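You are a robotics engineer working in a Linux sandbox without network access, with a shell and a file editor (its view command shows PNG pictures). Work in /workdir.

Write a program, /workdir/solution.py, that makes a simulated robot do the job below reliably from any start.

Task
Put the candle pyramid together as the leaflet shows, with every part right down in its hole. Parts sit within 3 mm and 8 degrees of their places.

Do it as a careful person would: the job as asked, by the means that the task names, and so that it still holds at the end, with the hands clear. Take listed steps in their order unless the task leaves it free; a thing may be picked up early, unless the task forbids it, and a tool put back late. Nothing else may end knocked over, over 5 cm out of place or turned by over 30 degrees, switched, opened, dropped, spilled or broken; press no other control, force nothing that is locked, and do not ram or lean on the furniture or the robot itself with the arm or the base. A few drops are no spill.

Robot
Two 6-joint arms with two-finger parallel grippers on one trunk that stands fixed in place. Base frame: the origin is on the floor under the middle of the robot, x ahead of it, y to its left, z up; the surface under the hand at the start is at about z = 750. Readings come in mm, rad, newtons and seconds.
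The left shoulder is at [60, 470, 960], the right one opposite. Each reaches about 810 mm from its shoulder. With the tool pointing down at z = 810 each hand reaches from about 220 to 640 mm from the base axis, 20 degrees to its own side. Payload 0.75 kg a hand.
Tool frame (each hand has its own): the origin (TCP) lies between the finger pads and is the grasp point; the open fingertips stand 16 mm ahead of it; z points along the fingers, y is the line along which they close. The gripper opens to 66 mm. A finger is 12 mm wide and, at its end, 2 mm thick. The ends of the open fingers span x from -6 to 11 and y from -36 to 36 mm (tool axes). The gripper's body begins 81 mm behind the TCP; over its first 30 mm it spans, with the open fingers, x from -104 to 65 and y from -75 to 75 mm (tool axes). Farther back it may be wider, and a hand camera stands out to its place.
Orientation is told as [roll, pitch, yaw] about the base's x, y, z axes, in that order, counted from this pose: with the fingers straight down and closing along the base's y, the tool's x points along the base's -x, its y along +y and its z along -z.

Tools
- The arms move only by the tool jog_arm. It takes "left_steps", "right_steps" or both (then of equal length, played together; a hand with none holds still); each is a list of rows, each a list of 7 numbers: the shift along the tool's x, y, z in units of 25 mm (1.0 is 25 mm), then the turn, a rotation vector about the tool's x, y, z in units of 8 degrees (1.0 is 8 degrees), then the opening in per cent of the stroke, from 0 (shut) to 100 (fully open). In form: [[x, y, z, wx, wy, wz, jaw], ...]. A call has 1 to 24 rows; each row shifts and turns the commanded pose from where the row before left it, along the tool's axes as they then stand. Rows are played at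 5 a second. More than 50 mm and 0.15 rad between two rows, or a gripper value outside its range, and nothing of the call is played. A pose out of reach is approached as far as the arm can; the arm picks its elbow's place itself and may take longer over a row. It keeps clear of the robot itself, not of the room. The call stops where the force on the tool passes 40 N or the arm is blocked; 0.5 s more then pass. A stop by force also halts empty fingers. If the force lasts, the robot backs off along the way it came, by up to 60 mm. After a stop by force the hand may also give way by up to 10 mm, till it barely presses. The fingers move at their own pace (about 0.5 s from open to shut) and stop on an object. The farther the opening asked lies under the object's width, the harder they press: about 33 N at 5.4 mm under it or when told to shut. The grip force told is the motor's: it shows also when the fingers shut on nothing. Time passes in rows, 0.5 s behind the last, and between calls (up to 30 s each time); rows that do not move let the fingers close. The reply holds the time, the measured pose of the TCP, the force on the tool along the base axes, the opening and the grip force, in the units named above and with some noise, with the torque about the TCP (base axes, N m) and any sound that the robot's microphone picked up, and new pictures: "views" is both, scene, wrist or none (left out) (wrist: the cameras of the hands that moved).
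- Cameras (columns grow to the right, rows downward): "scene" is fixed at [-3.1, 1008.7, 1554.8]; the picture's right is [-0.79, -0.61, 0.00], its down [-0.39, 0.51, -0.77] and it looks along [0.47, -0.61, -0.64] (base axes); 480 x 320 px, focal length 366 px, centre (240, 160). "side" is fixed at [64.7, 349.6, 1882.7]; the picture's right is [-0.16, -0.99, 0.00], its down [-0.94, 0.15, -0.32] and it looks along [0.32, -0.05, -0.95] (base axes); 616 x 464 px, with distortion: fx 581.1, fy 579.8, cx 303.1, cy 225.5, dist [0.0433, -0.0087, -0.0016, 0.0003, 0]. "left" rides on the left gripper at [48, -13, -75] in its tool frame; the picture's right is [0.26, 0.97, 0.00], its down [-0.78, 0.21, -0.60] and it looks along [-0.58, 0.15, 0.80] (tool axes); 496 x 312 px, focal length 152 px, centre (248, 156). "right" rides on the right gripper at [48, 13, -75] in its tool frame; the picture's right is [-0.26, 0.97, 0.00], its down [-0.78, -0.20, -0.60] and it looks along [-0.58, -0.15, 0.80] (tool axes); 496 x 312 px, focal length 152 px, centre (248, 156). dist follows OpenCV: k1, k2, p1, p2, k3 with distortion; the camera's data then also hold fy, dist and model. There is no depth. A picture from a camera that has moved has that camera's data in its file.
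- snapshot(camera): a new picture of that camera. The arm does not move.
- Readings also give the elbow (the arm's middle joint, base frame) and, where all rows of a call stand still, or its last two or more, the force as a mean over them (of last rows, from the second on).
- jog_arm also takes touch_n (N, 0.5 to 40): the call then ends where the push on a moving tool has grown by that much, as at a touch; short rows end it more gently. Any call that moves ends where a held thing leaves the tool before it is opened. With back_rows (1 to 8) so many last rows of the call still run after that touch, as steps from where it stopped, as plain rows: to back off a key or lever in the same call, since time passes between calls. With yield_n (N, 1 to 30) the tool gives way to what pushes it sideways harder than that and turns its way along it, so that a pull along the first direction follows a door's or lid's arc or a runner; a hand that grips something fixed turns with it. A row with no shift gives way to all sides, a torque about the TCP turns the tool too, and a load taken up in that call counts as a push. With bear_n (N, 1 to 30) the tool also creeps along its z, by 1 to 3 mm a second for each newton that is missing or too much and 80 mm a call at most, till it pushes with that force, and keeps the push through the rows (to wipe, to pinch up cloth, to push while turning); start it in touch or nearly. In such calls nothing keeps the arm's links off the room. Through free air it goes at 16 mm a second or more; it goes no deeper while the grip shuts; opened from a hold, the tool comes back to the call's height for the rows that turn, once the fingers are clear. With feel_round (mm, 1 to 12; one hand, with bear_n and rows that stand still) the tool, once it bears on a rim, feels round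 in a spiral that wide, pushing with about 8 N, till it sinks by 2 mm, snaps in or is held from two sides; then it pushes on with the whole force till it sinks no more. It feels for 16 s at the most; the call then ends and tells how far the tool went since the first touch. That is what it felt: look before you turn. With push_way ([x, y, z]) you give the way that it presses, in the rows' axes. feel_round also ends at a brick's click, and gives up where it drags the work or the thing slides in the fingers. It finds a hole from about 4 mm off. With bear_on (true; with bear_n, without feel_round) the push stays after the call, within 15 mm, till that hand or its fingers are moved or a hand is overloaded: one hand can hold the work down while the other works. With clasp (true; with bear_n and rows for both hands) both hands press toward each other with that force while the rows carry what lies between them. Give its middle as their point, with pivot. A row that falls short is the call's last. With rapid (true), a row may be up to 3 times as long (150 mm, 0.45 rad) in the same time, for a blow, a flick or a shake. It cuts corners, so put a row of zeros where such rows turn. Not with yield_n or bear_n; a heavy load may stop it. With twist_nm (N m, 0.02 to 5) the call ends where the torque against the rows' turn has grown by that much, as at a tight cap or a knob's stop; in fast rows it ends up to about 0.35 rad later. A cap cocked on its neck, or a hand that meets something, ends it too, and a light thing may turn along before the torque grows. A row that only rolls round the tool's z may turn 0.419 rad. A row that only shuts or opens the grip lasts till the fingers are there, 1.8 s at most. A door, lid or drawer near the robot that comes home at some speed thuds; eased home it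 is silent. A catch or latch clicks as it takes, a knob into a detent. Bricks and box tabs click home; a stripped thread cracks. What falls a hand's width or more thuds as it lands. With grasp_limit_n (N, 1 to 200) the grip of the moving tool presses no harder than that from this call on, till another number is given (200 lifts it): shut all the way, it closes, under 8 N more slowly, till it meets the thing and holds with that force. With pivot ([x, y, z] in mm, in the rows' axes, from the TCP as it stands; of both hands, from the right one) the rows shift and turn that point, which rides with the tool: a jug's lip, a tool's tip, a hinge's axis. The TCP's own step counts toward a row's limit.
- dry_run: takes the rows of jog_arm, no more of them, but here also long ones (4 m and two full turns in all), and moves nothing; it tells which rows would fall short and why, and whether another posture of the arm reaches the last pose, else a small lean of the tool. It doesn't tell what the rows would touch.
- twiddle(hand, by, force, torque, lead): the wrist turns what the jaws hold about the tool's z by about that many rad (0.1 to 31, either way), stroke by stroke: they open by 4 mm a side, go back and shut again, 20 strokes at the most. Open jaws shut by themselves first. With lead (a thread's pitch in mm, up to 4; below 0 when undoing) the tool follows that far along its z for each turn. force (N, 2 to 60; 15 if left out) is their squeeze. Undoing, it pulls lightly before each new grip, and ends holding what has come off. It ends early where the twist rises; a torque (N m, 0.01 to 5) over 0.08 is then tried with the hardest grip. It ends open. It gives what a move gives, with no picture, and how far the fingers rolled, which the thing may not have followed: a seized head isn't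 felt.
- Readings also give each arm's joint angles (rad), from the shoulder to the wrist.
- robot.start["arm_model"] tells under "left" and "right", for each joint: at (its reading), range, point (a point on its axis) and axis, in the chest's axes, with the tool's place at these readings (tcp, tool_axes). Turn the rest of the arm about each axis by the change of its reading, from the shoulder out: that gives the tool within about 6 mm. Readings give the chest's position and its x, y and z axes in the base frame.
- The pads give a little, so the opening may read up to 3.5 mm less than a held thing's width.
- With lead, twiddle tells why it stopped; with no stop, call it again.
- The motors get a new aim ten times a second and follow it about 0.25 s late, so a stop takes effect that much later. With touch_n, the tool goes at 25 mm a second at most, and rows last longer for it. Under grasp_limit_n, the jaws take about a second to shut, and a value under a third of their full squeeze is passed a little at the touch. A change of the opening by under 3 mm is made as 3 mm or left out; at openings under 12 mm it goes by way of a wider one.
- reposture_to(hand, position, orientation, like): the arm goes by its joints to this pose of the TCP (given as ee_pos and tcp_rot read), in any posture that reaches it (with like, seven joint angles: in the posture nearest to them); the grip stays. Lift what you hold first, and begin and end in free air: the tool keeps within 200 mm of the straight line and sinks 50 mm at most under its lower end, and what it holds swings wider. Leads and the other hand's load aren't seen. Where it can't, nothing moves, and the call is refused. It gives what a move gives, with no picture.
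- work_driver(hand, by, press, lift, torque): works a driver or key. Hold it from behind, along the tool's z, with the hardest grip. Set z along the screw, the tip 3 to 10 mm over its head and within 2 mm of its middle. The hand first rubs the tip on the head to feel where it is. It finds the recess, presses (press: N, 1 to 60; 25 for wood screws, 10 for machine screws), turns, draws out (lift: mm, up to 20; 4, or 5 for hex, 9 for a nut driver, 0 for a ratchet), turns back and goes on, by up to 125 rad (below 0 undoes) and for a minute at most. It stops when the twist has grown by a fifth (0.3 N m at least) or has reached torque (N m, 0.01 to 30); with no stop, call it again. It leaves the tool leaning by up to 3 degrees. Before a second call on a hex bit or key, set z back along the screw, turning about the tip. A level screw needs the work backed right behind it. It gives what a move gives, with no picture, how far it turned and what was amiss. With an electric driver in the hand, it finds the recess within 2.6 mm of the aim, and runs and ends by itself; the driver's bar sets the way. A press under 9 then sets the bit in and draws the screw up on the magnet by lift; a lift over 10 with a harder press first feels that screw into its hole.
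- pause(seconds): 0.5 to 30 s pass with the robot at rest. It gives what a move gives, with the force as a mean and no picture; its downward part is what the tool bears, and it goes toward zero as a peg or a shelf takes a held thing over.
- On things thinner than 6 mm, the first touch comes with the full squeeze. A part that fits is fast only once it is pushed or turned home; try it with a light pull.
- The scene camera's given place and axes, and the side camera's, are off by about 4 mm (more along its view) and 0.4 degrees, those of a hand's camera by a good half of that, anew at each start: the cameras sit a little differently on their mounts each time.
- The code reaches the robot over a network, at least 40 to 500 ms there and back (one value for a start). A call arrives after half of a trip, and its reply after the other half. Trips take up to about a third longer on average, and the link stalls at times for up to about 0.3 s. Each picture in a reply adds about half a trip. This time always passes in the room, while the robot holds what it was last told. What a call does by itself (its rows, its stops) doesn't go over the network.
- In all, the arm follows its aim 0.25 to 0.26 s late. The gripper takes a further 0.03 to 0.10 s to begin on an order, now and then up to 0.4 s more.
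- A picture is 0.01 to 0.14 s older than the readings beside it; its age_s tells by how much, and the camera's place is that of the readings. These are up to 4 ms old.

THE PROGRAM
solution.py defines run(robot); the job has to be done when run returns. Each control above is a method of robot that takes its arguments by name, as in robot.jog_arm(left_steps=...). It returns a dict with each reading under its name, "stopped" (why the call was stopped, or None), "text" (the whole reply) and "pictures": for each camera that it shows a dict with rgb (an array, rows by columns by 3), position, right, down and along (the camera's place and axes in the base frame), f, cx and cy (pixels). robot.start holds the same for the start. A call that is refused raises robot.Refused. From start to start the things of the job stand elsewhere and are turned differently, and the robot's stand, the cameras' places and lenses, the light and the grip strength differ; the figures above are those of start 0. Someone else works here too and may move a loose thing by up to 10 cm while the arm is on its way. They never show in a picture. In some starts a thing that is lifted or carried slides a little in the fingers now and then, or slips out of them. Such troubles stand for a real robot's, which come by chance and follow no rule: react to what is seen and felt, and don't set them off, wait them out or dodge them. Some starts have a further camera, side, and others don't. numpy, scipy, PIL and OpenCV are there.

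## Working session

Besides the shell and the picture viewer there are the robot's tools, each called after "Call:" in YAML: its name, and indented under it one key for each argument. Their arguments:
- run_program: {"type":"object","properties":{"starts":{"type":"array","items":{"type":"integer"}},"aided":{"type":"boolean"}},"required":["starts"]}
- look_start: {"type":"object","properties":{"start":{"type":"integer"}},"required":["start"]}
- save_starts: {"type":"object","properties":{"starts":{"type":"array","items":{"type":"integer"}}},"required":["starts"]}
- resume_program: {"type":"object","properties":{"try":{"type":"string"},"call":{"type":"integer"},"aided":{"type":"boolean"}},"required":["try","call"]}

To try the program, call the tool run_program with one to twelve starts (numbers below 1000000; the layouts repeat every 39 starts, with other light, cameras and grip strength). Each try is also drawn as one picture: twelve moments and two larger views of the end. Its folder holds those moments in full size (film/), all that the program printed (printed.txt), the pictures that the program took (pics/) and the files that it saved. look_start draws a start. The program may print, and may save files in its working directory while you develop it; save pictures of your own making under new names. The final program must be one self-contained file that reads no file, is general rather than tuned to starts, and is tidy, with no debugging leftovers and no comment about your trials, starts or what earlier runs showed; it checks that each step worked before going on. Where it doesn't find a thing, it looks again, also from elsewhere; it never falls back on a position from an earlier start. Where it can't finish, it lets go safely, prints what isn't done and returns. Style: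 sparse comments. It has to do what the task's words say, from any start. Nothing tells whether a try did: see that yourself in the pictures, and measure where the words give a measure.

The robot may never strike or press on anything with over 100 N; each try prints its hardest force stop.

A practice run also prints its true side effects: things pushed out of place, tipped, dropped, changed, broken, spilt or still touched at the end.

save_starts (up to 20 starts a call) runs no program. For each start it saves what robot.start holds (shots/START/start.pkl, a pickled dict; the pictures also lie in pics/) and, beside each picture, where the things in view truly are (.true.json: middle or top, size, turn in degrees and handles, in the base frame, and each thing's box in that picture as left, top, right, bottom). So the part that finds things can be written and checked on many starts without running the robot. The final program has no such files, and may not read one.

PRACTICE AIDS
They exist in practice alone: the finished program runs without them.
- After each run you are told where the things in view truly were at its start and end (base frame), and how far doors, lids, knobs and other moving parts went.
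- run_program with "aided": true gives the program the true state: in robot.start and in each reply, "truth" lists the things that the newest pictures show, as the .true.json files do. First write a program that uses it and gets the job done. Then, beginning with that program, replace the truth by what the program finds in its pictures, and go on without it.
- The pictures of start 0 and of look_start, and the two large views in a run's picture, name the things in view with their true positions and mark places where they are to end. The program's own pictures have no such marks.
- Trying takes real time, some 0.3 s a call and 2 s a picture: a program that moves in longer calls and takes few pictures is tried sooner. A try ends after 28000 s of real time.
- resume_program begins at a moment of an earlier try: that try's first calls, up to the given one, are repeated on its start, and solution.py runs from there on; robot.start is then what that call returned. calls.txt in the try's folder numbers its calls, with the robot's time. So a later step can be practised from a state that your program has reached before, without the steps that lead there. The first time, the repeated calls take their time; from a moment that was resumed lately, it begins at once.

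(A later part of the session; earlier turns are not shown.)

Call:
run_program:
  starts: [0,3,9,12,14,16,26,29,31,34]
  aided: true

```text
start 0: the program ran to its end; ended at 82 s after 32 calls; force stops 0; side effects: none; picture: runs/014_start0/film.png
truly, at the start (base frame, mm): snow disc middle [286.0, 201.0, 781.0], turned 177.0 degrees; wooden fir middle [393.0, 469.0, 794.0], turned 58.0 degrees; wooden snowman middle [307.0, 436.0, 793.0], turned 161.0 degrees; turned post middle [360.0, 510.0, 838.0], turned -90.0 degrees; pyramid candle middle [360.0, 95.0, 797.0], turned -90.0 degrees; turned post middle [440.0, 510.0, 838.0], turned -90.0 degrees; pyramid candle middle [440.0, 95.0, 797.0], turned -90.0 degrees; turned post middle [520.0, 510.0, 838.0], turned -90.0 degrees; pyramid candle middle [520.0, 95.0, 797.0], turned -89.0 degrees; turned post middle [600.0, 510.0, 838.0], turned -90.0 degrees; pyramid candle middle [600.0, 95.0, 797.0], turned -90.0 degrees; cross frame middle [632.0, 703.0, 767.0], turned 174.0 degrees; hub shaft middle [498.0, 52.0, 829.0], turned -39.0 degrees; wooden vane middle [314.0, 583.0, 769.0], turned -39.0 degrees; wooden vane middle [430.0, 644.0, 777.0], turned 90.0 degrees; wooden vane middle [340.0, -25.0, 777.0], turned -90.0 degrees
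truly, at the end (base frame, mm): snow disc middle [286.0, 201.0, 781.0], turned 177.0 degrees; wooden fir middle [393.0, 469.0, 794.0], turned 58.0 degrees; wooden snowman middle [307.0, 436.0, 793.0], turned 161.0 degrees; turned post middle [360.0, 510.0, 838.0], turned -90.0 degrees; pyramid candle middle [360.0, 95.0, 797.0], turned -90.0 degrees; turned post middle [440.0, 510.0, 838.0], turned -90.0 degrees; pyramid candle middle [440.0, 95.0, 797.0], turned -90.0 degrees; turned post middle [520.0, 510.0, 838.0], turned -90.0 degrees; pyramid candle middle [520.0, 95.0, 797.0], turned -89.0 degrees; turned post middle [600.0, 510.0, 838.0], turned -90.0 degrees; pyramid candle middle [600.0, 95.0, 797.0], turned -90.0 degrees; cross frame middle [632.0, 703.0, 767.0], turned 174.0 degrees; hub shaft middle [498.0, 52.0, 829.0], turned -39.0 degrees; wooden vane middle [314.0, 583.0, 769.0], turned -39.0 degrees; wooden vane middle [430.0, 644.0, 777.0], turned 90.0 degrees; wooden vane middle [340.0, -25.0, 777.0], turned -90.0 degrees
0.8 347; 0.8 350; 0.83 351; 0.83 351; 0.79 350; 0.85 351; 0.81 351; 0.77 350; 0.82 352;

start 3: the program ran to its end; ended at 65 s after 31 calls; force stops 0; side effects: none; picture: runs/014_start3/film.png
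truly, at the start (base frame, mm): snow disc middle [335.0, 148.0, 785.0], turned -97.0 degrees; wooden fir middle [485.0, 453.0, 794.0], turned -172.0 degrees; wooden snowman middle [452.0, 372.0, 793.0], turned 171.0 degrees; turned post middle [360.0, 410.0, 838.0], turned -90.0 degrees; pyramid candle middle [360.0, -5.0, 797.0], turned -90.0 degrees; turned post middle [440.0, 410.0, 838.0], turned -90.0 degrees; pyramid candle middle [436.0, -7.0, 798.0], turned -95.0 degrees; turned post middle [520.0, 410.0, 838.0], turned -90.0 degrees; pyramid candle middle [523.0, -8.0, 798.0], turned -84.0 degrees; turned post middle [600.0, 410.0, 838.0], turned -90.0 degrees; pyramid candle middle [600.0, -5.0, 797.0], turned -90.0 degrees; cross frame middle [635.0, 534.0, 767.0], turned -48.0 degrees; hub shaft middle [483.0, -111.0, 829.0], turned 86.0 degrees; wooden vane middle [340.0, 544.0, 777.0], turned 90.0 degrees; wooden vane middle [430.0, 545.0, 777.0], turned 90.0 degrees; wooden vane middle [340.0, -125.0, 777.0], turned -90.0 degrees
truly, at the end (base frame, mm): snow disc middle [335.0, 148.0, 785.0], turned -97.0 degrees; wooden fir middle [485.0, 453.0, 794.0], turned -172.0 degrees; wooden snowman middle [452.0, 372.0, 793.0], turned 171.0 degrees; turned post middle [360.0, 410.0, 838.0], turned -90.0 degrees; pyramid candle middle [360.0, -5.0, 797.0], turned -90.0 degrees; turned post middle [440.0, 410.0, 838.0], turned -90.0 degrees; pyramid candle middle [436.0, -7.0, 798.0], turned -95.0 degrees; turned post middle [520.0, 410.0, 838.0], turned -90.0 degrees; pyramid candle middle [523.0, -8.0, 798.0], turned -84.0 degrees; turned post middle [600.0, 410.0, 838.0], turned -90.0 degrees; pyramid candle middle [600.0, -5.0, 797.0], turned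 -90.0 degrees; cross frame middle [635.0, 534.0, 767.0], turned -48.0 degrees; hub shaft middle [483.0, -111.0, 829.0], turned 86.0 degrees; wooden vane middle [340.0, 544.0, 777.0], turned 90.0 degrees; wooden vane middle [430.0, 545.0, 777.0], turned 90.0 degrees; wooden vane middle [340.0, -125.0, 777.0], turned -90.0 degrees
0.69 350; 0.75 350; 0.74 348; 0.73 354; 0.7 350; 0.76 352; 0.8 349; 0.76 352; 0.82 348;

start 9: the program ran to its end; ended at 75 s after 31 calls; force stops 0; side effects: none; picture: runs/014_start9/film.png
truly, at the start (base frame, mm): snow disc middle [341.0, 106.0, 782.0], turned 64.0 degrees; wooden fir middle [364.0, 423.0, 794.0], turned 37.0 degrees; wooden snowman middle [383.0, 304.0, 793.0], turned -91.0 degrees; turned post middle [410.0, 410.0, 838.0], turned -90.0 degrees; pyramid candle middle [410.0, -5.0, 797.0], turned -90.0 degrees; turned post middle [490.0, 410.0, 838.0], turned -90.0 degrees; pyramid candle middle [490.0, -5.0, 797.0], turned -90.0 degrees; turned post middle [570.0, 410.0, 838.0], turned -90.0 degrees; pyramid candle middle [570.0, -5.0, 797.0], turned -90.0 degrees; turned post middle [650.0, 410.0, 838.0], turned -90.0 degrees; pyramid candle middle [650.0, -5.0, 797.0], turned -90.0 degrees; cross frame middle [671.0, 567.0, 767.0], turned 89.0 degrees; hub shaft middle [524.0, 69.0, 795.0], turned -179.0 degrees; wooden vane middle [390.0, 544.0, 777.0], turned 90.0 degrees; wooden vane middle [480.0, 545.0, 777.0], turned 90.0 degrees; wooden vane middle [374.0, -142.0, 764.0], turned -34.0 degrees
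truly, at the end (base frame, mm): snow disc middle [341.0, 106.0, 782.0], turned 64.0 degrees; wooden fir middle [364.0, 423.0, 794.0], turned 37.0 degrees; wooden snowman middle [383.0, 304.0, 793.0], turned -91.0 degrees; turned post middle [410.0, 410.0, 838.0], turned -90.0 degrees; pyramid candle middle [410.0, -5.0, 797.0], turned -90.0 degrees; turned post middle [490.0, 410.0, 838.0], turned -90.0 degrees; pyramid candle middle [490.0, -5.0, 797.0], turned -90.0 degrees; turned post middle [570.0, 410.0, 838.0], turned -90.0 degrees; pyramid candle middle [570.0, -5.0, 797.0], turned -90.0 degrees; turned post middle [650.0, 410.0, 838.0], turned -90.0 degrees; pyramid candle middle [650.0, -5.0, 797.0], turned -90.0 degrees; cross frame middle [671.0, 567.0, 767.0], turned 89.0 degrees; hub shaft middle [524.0, 69.0, 795.0], turned -179.0 degrees; wooden vane middle [390.0, 544.0, 777.0], turned 90.0 degrees; wooden vane middle [480.0, 545.0, 777.0], turned 90.0 degrees; wooden vane middle [374.0, -142.0, 764.0], turned -34.0 degrees
0.71 349; 0.81 350; 0.82 351; 0.83 351; 0.77 350; 0.8 350; 0.84 354; 0.78 350; 0.83 349;

start 12: the program ran to its end; ended at 64 s after 31 calls; force stops 0; side effects: none; picture: runs/014_start12/film.png
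truly, at the start (base frame, mm): snow disc middle [355.0, 155.0, 787.0], turned -90.0 degrees; wooden fir middle [299.0, 371.0, 794.0], turned -112.0 degrees; wooden snowman middle [298.0, 262.0, 793.0], turned -55.0 degrees; turned post middle [360.0, 460.0, 838.0], turned -90.0 degrees; pyramid candle middle [360.0, 45.0, 797.0], turned -90.0 degrees; turned post middle [440.0, 460.0, 838.0], turned -90.0 degrees; pyramid candle middle [440.0, 45.0, 797.0], turned -90.0 degrees; turned post middle [520.0, 460.0, 838.0], turned -90.0 degrees; pyramid candle middle [520.0, 45.0, 797.0], turned -90.0 degrees; turned post middle [600.0, 460.0, 838.0], turned -90.0 degrees; pyramid candle middle [600.0, 45.0, 797.0], turned -90.0 degrees; cross frame middle [575.0, 577.0, 767.0], turned -136.0 degrees; hub shaft middle [548.0, 119.0, 795.0], turned -128.0 degrees; wooden vane middle [284.0, 632.0, 763.0], turned 70.0 degrees; wooden vane middle [430.0, 595.0, 777.0], turned 90.0 degrees; wooden vane middle [340.0, -75.0, 777.0], turned -90.0 degrees
truly, at the end (base frame, mm): snow disc middle [355.0, 155.0, 787.0], turned -90.0 degrees; wooden fir middle [299.0, 371.0, 794.0], turned -112.0 degrees; wooden snowman middle [298.0, 262.0, 793.0], turned -55.0 degrees; turned post middle [360.0, 460.0, 838.0], turned -90.0 degrees; pyramid candle middle [360.0, 45.0, 797.0], turned -90.0 degrees; turned post middle [440.0, 460.0, 838.0], turned -90.0 degrees; pyramid candle middle [440.0, 45.0, 797.0], turned -90.0 degrees; turned post middle [520.0, 460.0, 838.0], turned -90.0 degrees; pyramid candle middle [520.0, 45.0, 797.0], turned -90.0 degrees; turned post middle [600.0, 460.0, 838.0], turned -90.0 degrees; pyramid candle middle [600.0, 45.0, 797.0], turned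 -90.0 degrees; cross frame middle [575.0, 577.0, 767.0], turned -136.0 degrees; hub shaft middle [548.0, 119.0, 795.0], turned -128.0 degrees; wooden vane middle [284.0, 632.0, 763.0], turned 70.0 degrees; wooden vane middle [430.0, 595.0, 777.0], turned 90.0 degrees; wooden vane middle [340.0, -75.0, 777.0], turned -90.0 degrees
0.83 351; 0.84 349; 0.84 353; 0.81 351; 0.8 351; 0.82 351; 0.79 347; 0.73 351; 0.83 351;

start 14: the program ran to its end; ended at 74 s after 31 calls; force stops 0; side effects: none; picture: runs/014_start14/film.png
truly, at the start (base frame, mm): snow disc middle [298.0, 120.0, 783.0], turned -47.0 degrees; wooden fir middle [389.0, 242.0, 774.0], turned 99.0 degrees; wooden snowman middle [340.0, 453.0, 793.0], turned 120.0 degrees; turned post middle [360.0, 410.0, 838.0], turned -90.0 degrees; pyramid candle middle [360.0, -5.0, 797.0], turned -90.0 degrees; turned post middle [440.0, 410.0, 838.0], turned -90.0 degrees; pyramid candle middle [440.0, -5.0, 797.0], turned -90.0 degrees; turned post middle [520.0, 410.0, 838.0], turned -90.0 degrees; pyramid candle middle [520.0, -5.0, 797.0], turned -90.0 degrees; turned post middle [600.0, 410.0, 838.0], turned -90.0 degrees; pyramid candle middle [600.0, -5.0, 797.0], turned -90.0 degrees; cross frame middle [608.0, 563.0, 767.0], turned 45.0 degrees; hub shaft middle [564.0, 79.0, 795.0], turned -72.0 degrees; wooden vane middle [314.0, 544.0, 764.0], turned 40.0 degrees; wooden vane middle [430.0, 544.0, 777.0], turned 90.0 degrees; wooden vane middle [311.0, -153.0, 764.0], turned -52.0 degrees
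truly, at the end (base frame, mm): snow disc middle [298.0, 120.0, 783.0], turned -47.0 degrees; wooden fir middle [389.0, 242.0, 774.0], turned 99.0 degrees; wooden snowman middle [340.0, 453.0, 793.0], turned 120.0 degrees; turned post middle [360.0, 410.0, 838.0], turned -90.0 degrees; pyramid candle middle [360.0, -5.0, 797.0], turned -90.0 degrees; turned post middle [440.0, 410.0, 838.0], turned -90.0 degrees; pyramid candle middle [440.0, -5.0, 797.0], turned -90.0 degrees; turned post middle [520.0, 410.0, 838.0], turned -90.0 degrees; pyramid candle middle [520.0, -5.0, 797.0], turned -90.0 degrees; turned post middle [600.0, 410.0, 838.0], turned -90.0 degrees; pyramid candle middle [600.0, -5.0, 797.0], turned -90.0 degrees; cross frame middle [608.0, 563.0, 767.0], turned 45.0 degrees; hub shaft middle [564.0, 79.0, 795.0], turned -72.0 degrees; wooden vane middle [314.0, 544.0, 764.0], turned 40.0 degrees; wooden vane middle [430.0, 544.0, 777.0], turned 90.0 degrees; wooden vane middle [311.0, -153.0, 764.0], turned -52.0 degrees
0.85 349; 0.84 349; 0.85 351; 0.85 351; 0.83 351; 0.85 351; 0.85 352; 0.8 350; 0.84 351;

start 16: the program ran to its end; ended at 62 s after 31 calls; force stops 0; side effects: none; picture: runs/014_start16/film.png
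truly, at the start (base frame, mm): snow disc middle [346.0, 110.0, 783.0], turned 44.0 degrees; wooden fir middle [560.0, 448.0, 794.0], turned -85.0 degrees; wooden snowman middle [392.0, 337.0, 774.0], turned 158.0 degrees; turned post middle [410.0, 410.0, 838.0], turned -90.0 degrees; pyramid candle middle [410.0, -5.0, 797.0], turned -90.0 degrees; turned post middle [490.0, 410.0, 838.0], turned -90.0 degrees; pyramid candle middle [490.0, -5.0, 797.0], turned -90.0 degrees; turned post middle [570.0, 410.0, 838.0], turned -90.0 degrees; pyramid candle middle [570.0, -5.0, 797.0], turned -90.0 degrees; turned post middle [650.0, 410.0, 838.0], turned -90.0 degrees; pyramid candle middle [650.0, -5.0, 797.0], turned -90.0 degrees; cross frame middle [644.0, 558.0, 767.0], turned 114.0 degrees; hub shaft middle [516.0, 82.0, 795.0], turned -73.0 degrees; wooden vane middle [348.0, 572.0, 764.0], turned 59.0 degrees; wooden vane middle [480.0, 544.0, 777.0], turned 90.0 degrees; wooden vane middle [390.0, -125.0, 777.0], turned -90.0 degrees
truly, at the end (base frame, mm): snow disc middle [346.0, 110.0, 783.0], turned 44.0 degrees; wooden fir middle [560.0, 448.0, 794.0], turned -85.0 degrees; wooden snowman middle [392.0, 337.0, 774.0], turned 158.0 degrees; turned post middle [410.0, 410.0, 838.0], turned -90.0 degrees; pyramid candle middle [410.0, -5.0, 797.0], turned -90.0 degrees; turned post middle [490.0, 410.0, 838.0], turned -90.0 degrees; pyramid candle middle [490.0, -5.0, 797.0], turned -90.0 degrees; turned post middle [570.0, 410.0, 838.0], turned -90.0 degrees; pyramid candle middle [570.0, -5.0, 797.0], turned -90.0 degrees; turned post middle [650.0, 410.0, 838.0], turned -90.0 degrees; pyramid candle middle [650.0, -5.0, 797.0], turned -90.0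 degrees; cross frame middle [644.0, 558.0, 767.0], turned 114.0 degrees; hub shaft middle [516.0, 82.0, 795.0], turned -73.0 degrees; wooden vane middle [348.0, 572.0, 764.0], turned 59.0 degrees; wooden vane middle [480.0, 544.0, 777.0], turned 90.0 degrees; wooden vane middle [390.0, -125.0, 777.0], turned -90.0 degrees
0.83 267; 0.81 265; 0.82 268; 0.81 272; 0.79 270; 0.84 351; 0.83 351; 0.81 351; 0.83 349;

start 26: the program ran to its end; ended at 76 s after 31 calls; force stops 0; side effects: none; picture: runs/014_start26/film.png
truly, at the start (base frame, mm): snow disc middle [336.0, 82.0, 787.0], turned 23.0 degrees; wooden fir middle [315.0, 356.0, 794.0], turned 3.0 degrees; wooden snowman middle [312.0, 207.0, 793.0], turned 46.0 degrees; turned post middle [360.0, 410.0, 838.0], turned -90.0 degrees; pyramid candle middle [360.0, -5.0, 797.0], turned -90.0 degrees; turned post middle [440.0, 410.0, 838.0], turned -90.0 degrees; pyramid candle middle [416.0, -54.0, 769.0], turned -87.0 degrees; turned post middle [520.0, 410.0, 838.0], turned -90.0 degrees; pyramid candle middle [522.0, -8.0, 798.0], turned -91.0 degrees; turned post middle [600.0, 410.0, 838.0], turned -90.0 degrees; pyramid candle middle [600.0, -5.0, 797.0], turned -90.0 degrees; cross frame middle [541.0, 607.0, 767.0], turned -164.0 degrees; hub shaft middle [508.0, 2.0, 784.0], turned -26.0 degrees; wooden vane middle [340.0, 544.0, 777.0], turned 90.0 degrees; wooden vane middle [430.0, 545.0, 777.0], turned 90.0 degrees; wooden vane middle [340.0, -125.0, 777.0], turned -90.0 degrees
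truly, at the end (base frame, mm): snow disc middle [336.0, 82.0, 787.0], turned 23.0 degrees; wooden fir middle [315.0, 356.0, 794.0], turned 3.0 degrees; wooden snowman middle [312.0, 207.0, 793.0], turned 46.0 degrees; turned post middle [360.0, 410.0, 838.0], turned -90.0 degrees; pyramid candle middle [360.0, -5.0, 797.0], turned -90.0 degrees; turned post middle [440.0, 410.0, 838.0], turned -90.0 degrees; pyramid candle middle [416.0, -54.0, 769.0], turned -87.0 degrees; turned post middle [520.0, 410.0, 838.0], turned -90.0 degrees; pyramid candle middle [522.0, -8.0, 798.0], turned -91.0 degrees; turned post middle [600.0, 410.0, 838.0], turned -90.0 degrees; pyramid candle middle [600.0, -5.0, 797.0], turned -90.0 degrees; cross frame middle [541.0, 607.0, 767.0], turned -164.0 degrees; hub shaft middle [508.0, 2.0, 784.0], turned -26.0 degrees; wooden vane middle [340.0, 544.0, 777.0], turned 90.0 degrees; wooden vane middle [430.0, 545.0, 777.0], turned 90.0 degrees; wooden vane middle [340.0, -125.0, 777.0], turned -90.0 degrees
0.74 345; 0.81 350; 0.74 351; 0.8 353; 0.78 352; 0.79 347; 0.74 346; 0.69 351; 0.76 350;

start 29: the program ran to its end; ended at 77 s after 31 calls; force stops 0; side effects: none; picture: runs/014_start29/film.png
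truly, at the start (base frame, mm): snow disc middle [296.0, 101.0, 783.0], turned -64.0 degrees; wooden fir middle [387.0, 250.0, 774.0], turned -93.0 degrees; wooden snowman middle [300.0, -10.0, 793.0], turned 76.0 degrees; turned post middle [360.0, 410.0, 838.0], turned -90.0 degrees; pyramid candle middle [360.0, -5.0, 797.0], turned -90.0 degrees; turned post middle [440.0, 410.0, 838.0], turned -90.0 degrees; pyramid candle middle [440.0, -5.0, 797.0], turned -90.0 degrees; turned post middle [520.0, 410.0, 838.0], turned -90.0 degrees; pyramid candle middle [520.0, -5.0, 797.0], turned -90.0 degrees; turned post middle [600.0, 410.0, 838.0], turned -90.0 degrees; pyramid candle middle [600.0, -5.0, 797.0], turned -90.0 degrees; cross frame middle [574.0, 532.0, 767.0], turned 10.0 degrees; hub shaft middle [484.0, 64.0, 789.0], turned -92.0 degrees; wooden vane middle [340.0, 544.0, 777.0], turned 90.0 degrees; wooden vane middle [430.0, 544.0, 777.0], turned 90.0 degrees; wooden vane middle [340.0, -125.0, 777.0], turned -90.0 degrees
truly, at the end (base frame, mm): snow disc middle [296.0, 101.0, 783.0], turned -64.0 degrees; wooden fir middle [387.0, 250.0, 774.0], turned -93.0 degrees; wooden snowman middle [300.0, -10.0, 793.0], turned 76.0 degrees; turned post middle [360.0, 410.0, 838.0], turned -90.0 degrees; pyramid candle middle [360.0, -5.0, 797.0], turned -90.0 degrees; turned post middle [440.0, 410.0, 838.0], turned -90.0 degrees; pyramid candle middle [440.0, -5.0, 797.0], turned -90.0 degrees; turned post middle [520.0, 410.0, 838.0], turned -90.0 degrees; pyramid candle middle [520.0, -5.0, 797.0], turned -90.0 degrees; turned post middle [600.0, 410.0, 838.0], turned -90.0 degrees; pyramid candle middle [600.0, -5.0, 797.0], turned -90.0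 degrees; cross frame middle [574.0, 532.0, 767.0], turned 10.0 degrees; hub shaft middle [484.0, 64.0, 789.0], turned -92.0 degrees; wooden vane middle [340.0, 544.0, 777.0], turned 90.0 degrees; wooden vane middle [430.0, 544.0, 777.0], turned 90.0 degrees; wooden vane middle [340.0, -125.0, 777.0], turned -90.0 degrees
0.85 349; 0.85 350; 0.85 352; 0.82 352; 0.78 350; 0.81 350; 0.77 349; 0.75 352; 0.78 350;

start 31: the program ran to its end; ended at 73 s after 31 calls; force stops 0; side effects: none; picture: runs/014_start31/film.png
truly, at the start (base frame, mm): snow disc middle [315.0, 129.0, 784.0], turned -103.0 degrees; wooden fir middle [390.0, 259.0, 774.0], turned -86.0 degrees; wooden snowman middle [477.0, 103.0, 793.0], turned -57.0 degrees; turned post middle [360.0, 410.0, 838.0], turned -90.0 degrees; pyramid candle middle [360.0, -5.0, 797.0], turned -90.0 degrees; turned post middle [440.0, 410.0, 838.0], turned -90.0 degrees; pyramid candle middle [441.0, -5.0, 797.0], turned -90.0 degrees; turned post middle [520.0, 410.0, 838.0], turned -90.0 degrees; pyramid candle middle [522.0, -8.0, 798.0], turned -89.0 degrees; turned post middle [600.0, 410.0, 838.0], turned -90.0 degrees; pyramid candle middle [600.0, -5.0, 797.0], turned -90.0 degrees; cross frame middle [587.0, 605.0, 767.0], turned 61.0 degrees; hub shaft middle [486.0, -40.0, 828.0], turned -36.0 degrees; wooden vane middle [340.0, 544.0, 777.0], turned 90.0 degrees; wooden vane middle [430.0, 545.0, 777.0], turned 90.0 degrees; wooden vane middle [340.0, -125.0, 777.0], turned -90.0 degrees
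truly, at the end (base frame, mm): snow disc middle [315.0, 129.0, 784.0], turned -103.0 degrees; wooden fir middle [390.0, 259.0, 774.0], turned -86.0 degrees; wooden snowman middle [477.0, 103.0, 793.0], turned -57.0 degrees; turned post middle [360.0, 410.0, 838.0], turned -90.0 degrees; pyramid candle middle [360.0, -5.0, 797.0], turned -90.0 degrees; turned post middle [440.0, 410.0, 838.0], turned -90.0 degrees; pyramid candle middle [441.0, -5.0, 797.0], turned -90.0 degrees; turned post middle [520.0, 410.0, 838.0], turned -90.0 degrees; pyramid candle middle [522.0, -8.0, 798.0], turned -89.0 degrees; turned post middle [600.0, 410.0, 838.0], turned -90.0 degrees; pyramid candle middle [600.0, -5.0, 797.0], turned -90.0 degrees; cross frame middle [587.0, 605.0, 767.0], turned 61.0 degrees; hub shaft middle [486.0, -40.0, 828.0], turned -36.0 degrees; wooden vane middle [340.0, 544.0, 777.0], turned 90.0 degrees; wooden vane middle [430.0, 545.0, 777.0], turned 90.0 degrees; wooden vane middle [340.0, -125.0, 777.0], turned -90.0 degrees
0.83 348; 0.85 348; 0.83 352; 0.81 351; 0.77 350; 0.83 352; 0.86 351; 0.78 350; 0.82 351;

start 34: the program ran to its end; ended at 60 s after 32 calls; force stops 0; side effects: none; picture: runs/014_start34/film.png
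truly, at the start (base frame, mm): snow disc middle [362.0, -3.0, 783.0], turned 163.0 degrees; wooden fir middle [354.0, 335.0, 794.0], turned 108.0 degrees; wooden snowman middle [514.0, -37.0, 793.0], turned 111.0 degrees; turned post middle [410.0, 310.0, 838.0], turned -90.0 degrees; pyramid candle middle [410.0, -105.0, 797.0], turned -90.0 degrees; turned post middle [490.0, 310.0, 838.0], turned -90.0 degrees; pyramid candle middle [490.0, -105.0, 797.0], turned -90.0 degrees; turned post middle [570.0, 310.0, 838.0], turned -90.0 degrees; pyramid candle middle [570.0, -105.0, 797.0], turned -90.0 degrees; turned post middle [650.0, 310.0, 838.0], turned -90.0 degrees; pyramid candle middle [650.0, -105.0, 797.0], turned -90.0 degrees; cross frame middle [586.0, 428.0, 767.0], turned -12.0 degrees; hub shaft middle [401.0, 134.0, 795.0], turned 108.0 degrees; wooden vane middle [350.0, 442.0, 768.0], turned -71.0 degrees; wooden vane middle [480.0, 444.0, 777.0], turned 90.0 degrees; wooden vane middle [390.0, -225.0, 777.0], turned -90.0 degrees
truly, at the end (base frame, mm): snow disc middle [362.0, -3.0, 783.0], turned 163.0 degrees; wooden fir middle [354.0, 335.0, 794.0], turned 108.0 degrees; wooden snowman middle [514.0, -37.0, 793.0], turned 111.0 degrees; turned post middle [410.0, 310.0, 838.0], turned -90.0 degrees; pyramid candle middle [410.0, -105.0, 797.0], turned -90.0 degrees; turned post middle [490.0, 310.0, 838.0], turned -90.0 degrees; pyramid candle middle [490.0, -105.0, 797.0], turned -90.0 degrees; turned post middle [570.0, 310.0, 838.0], turned -90.0 degrees; pyramid candle middle [570.0, -105.0, 797.0], turned -90.0 degrees; turned post middle [650.0, 310.0, 838.0], turned -90.0 degrees; pyramid candle middle [650.0, -105.0, 797.0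], turned -90.0 degrees; cross frame middle [586.0, 428.0, 767.0], turned -12.0 degrees; hub shaft middle [401.0, 134.0, 795.0], turned 108.0 degrees; wooden vane middle [350.0, 442.0, 768.0], turned -71.0 degrees; wooden vane middle [480.0, 444.0, 777.0], turned 90.0 degrees; wooden vane middle [390.0, -225.0, 777.0], turned -90.0 degrees
0.69 347; 0.86 353; 0.76 350; 0.78 353; 0.76 349; 0.83 347; 0.77 352; 0.78 350; 0.8 351;
```

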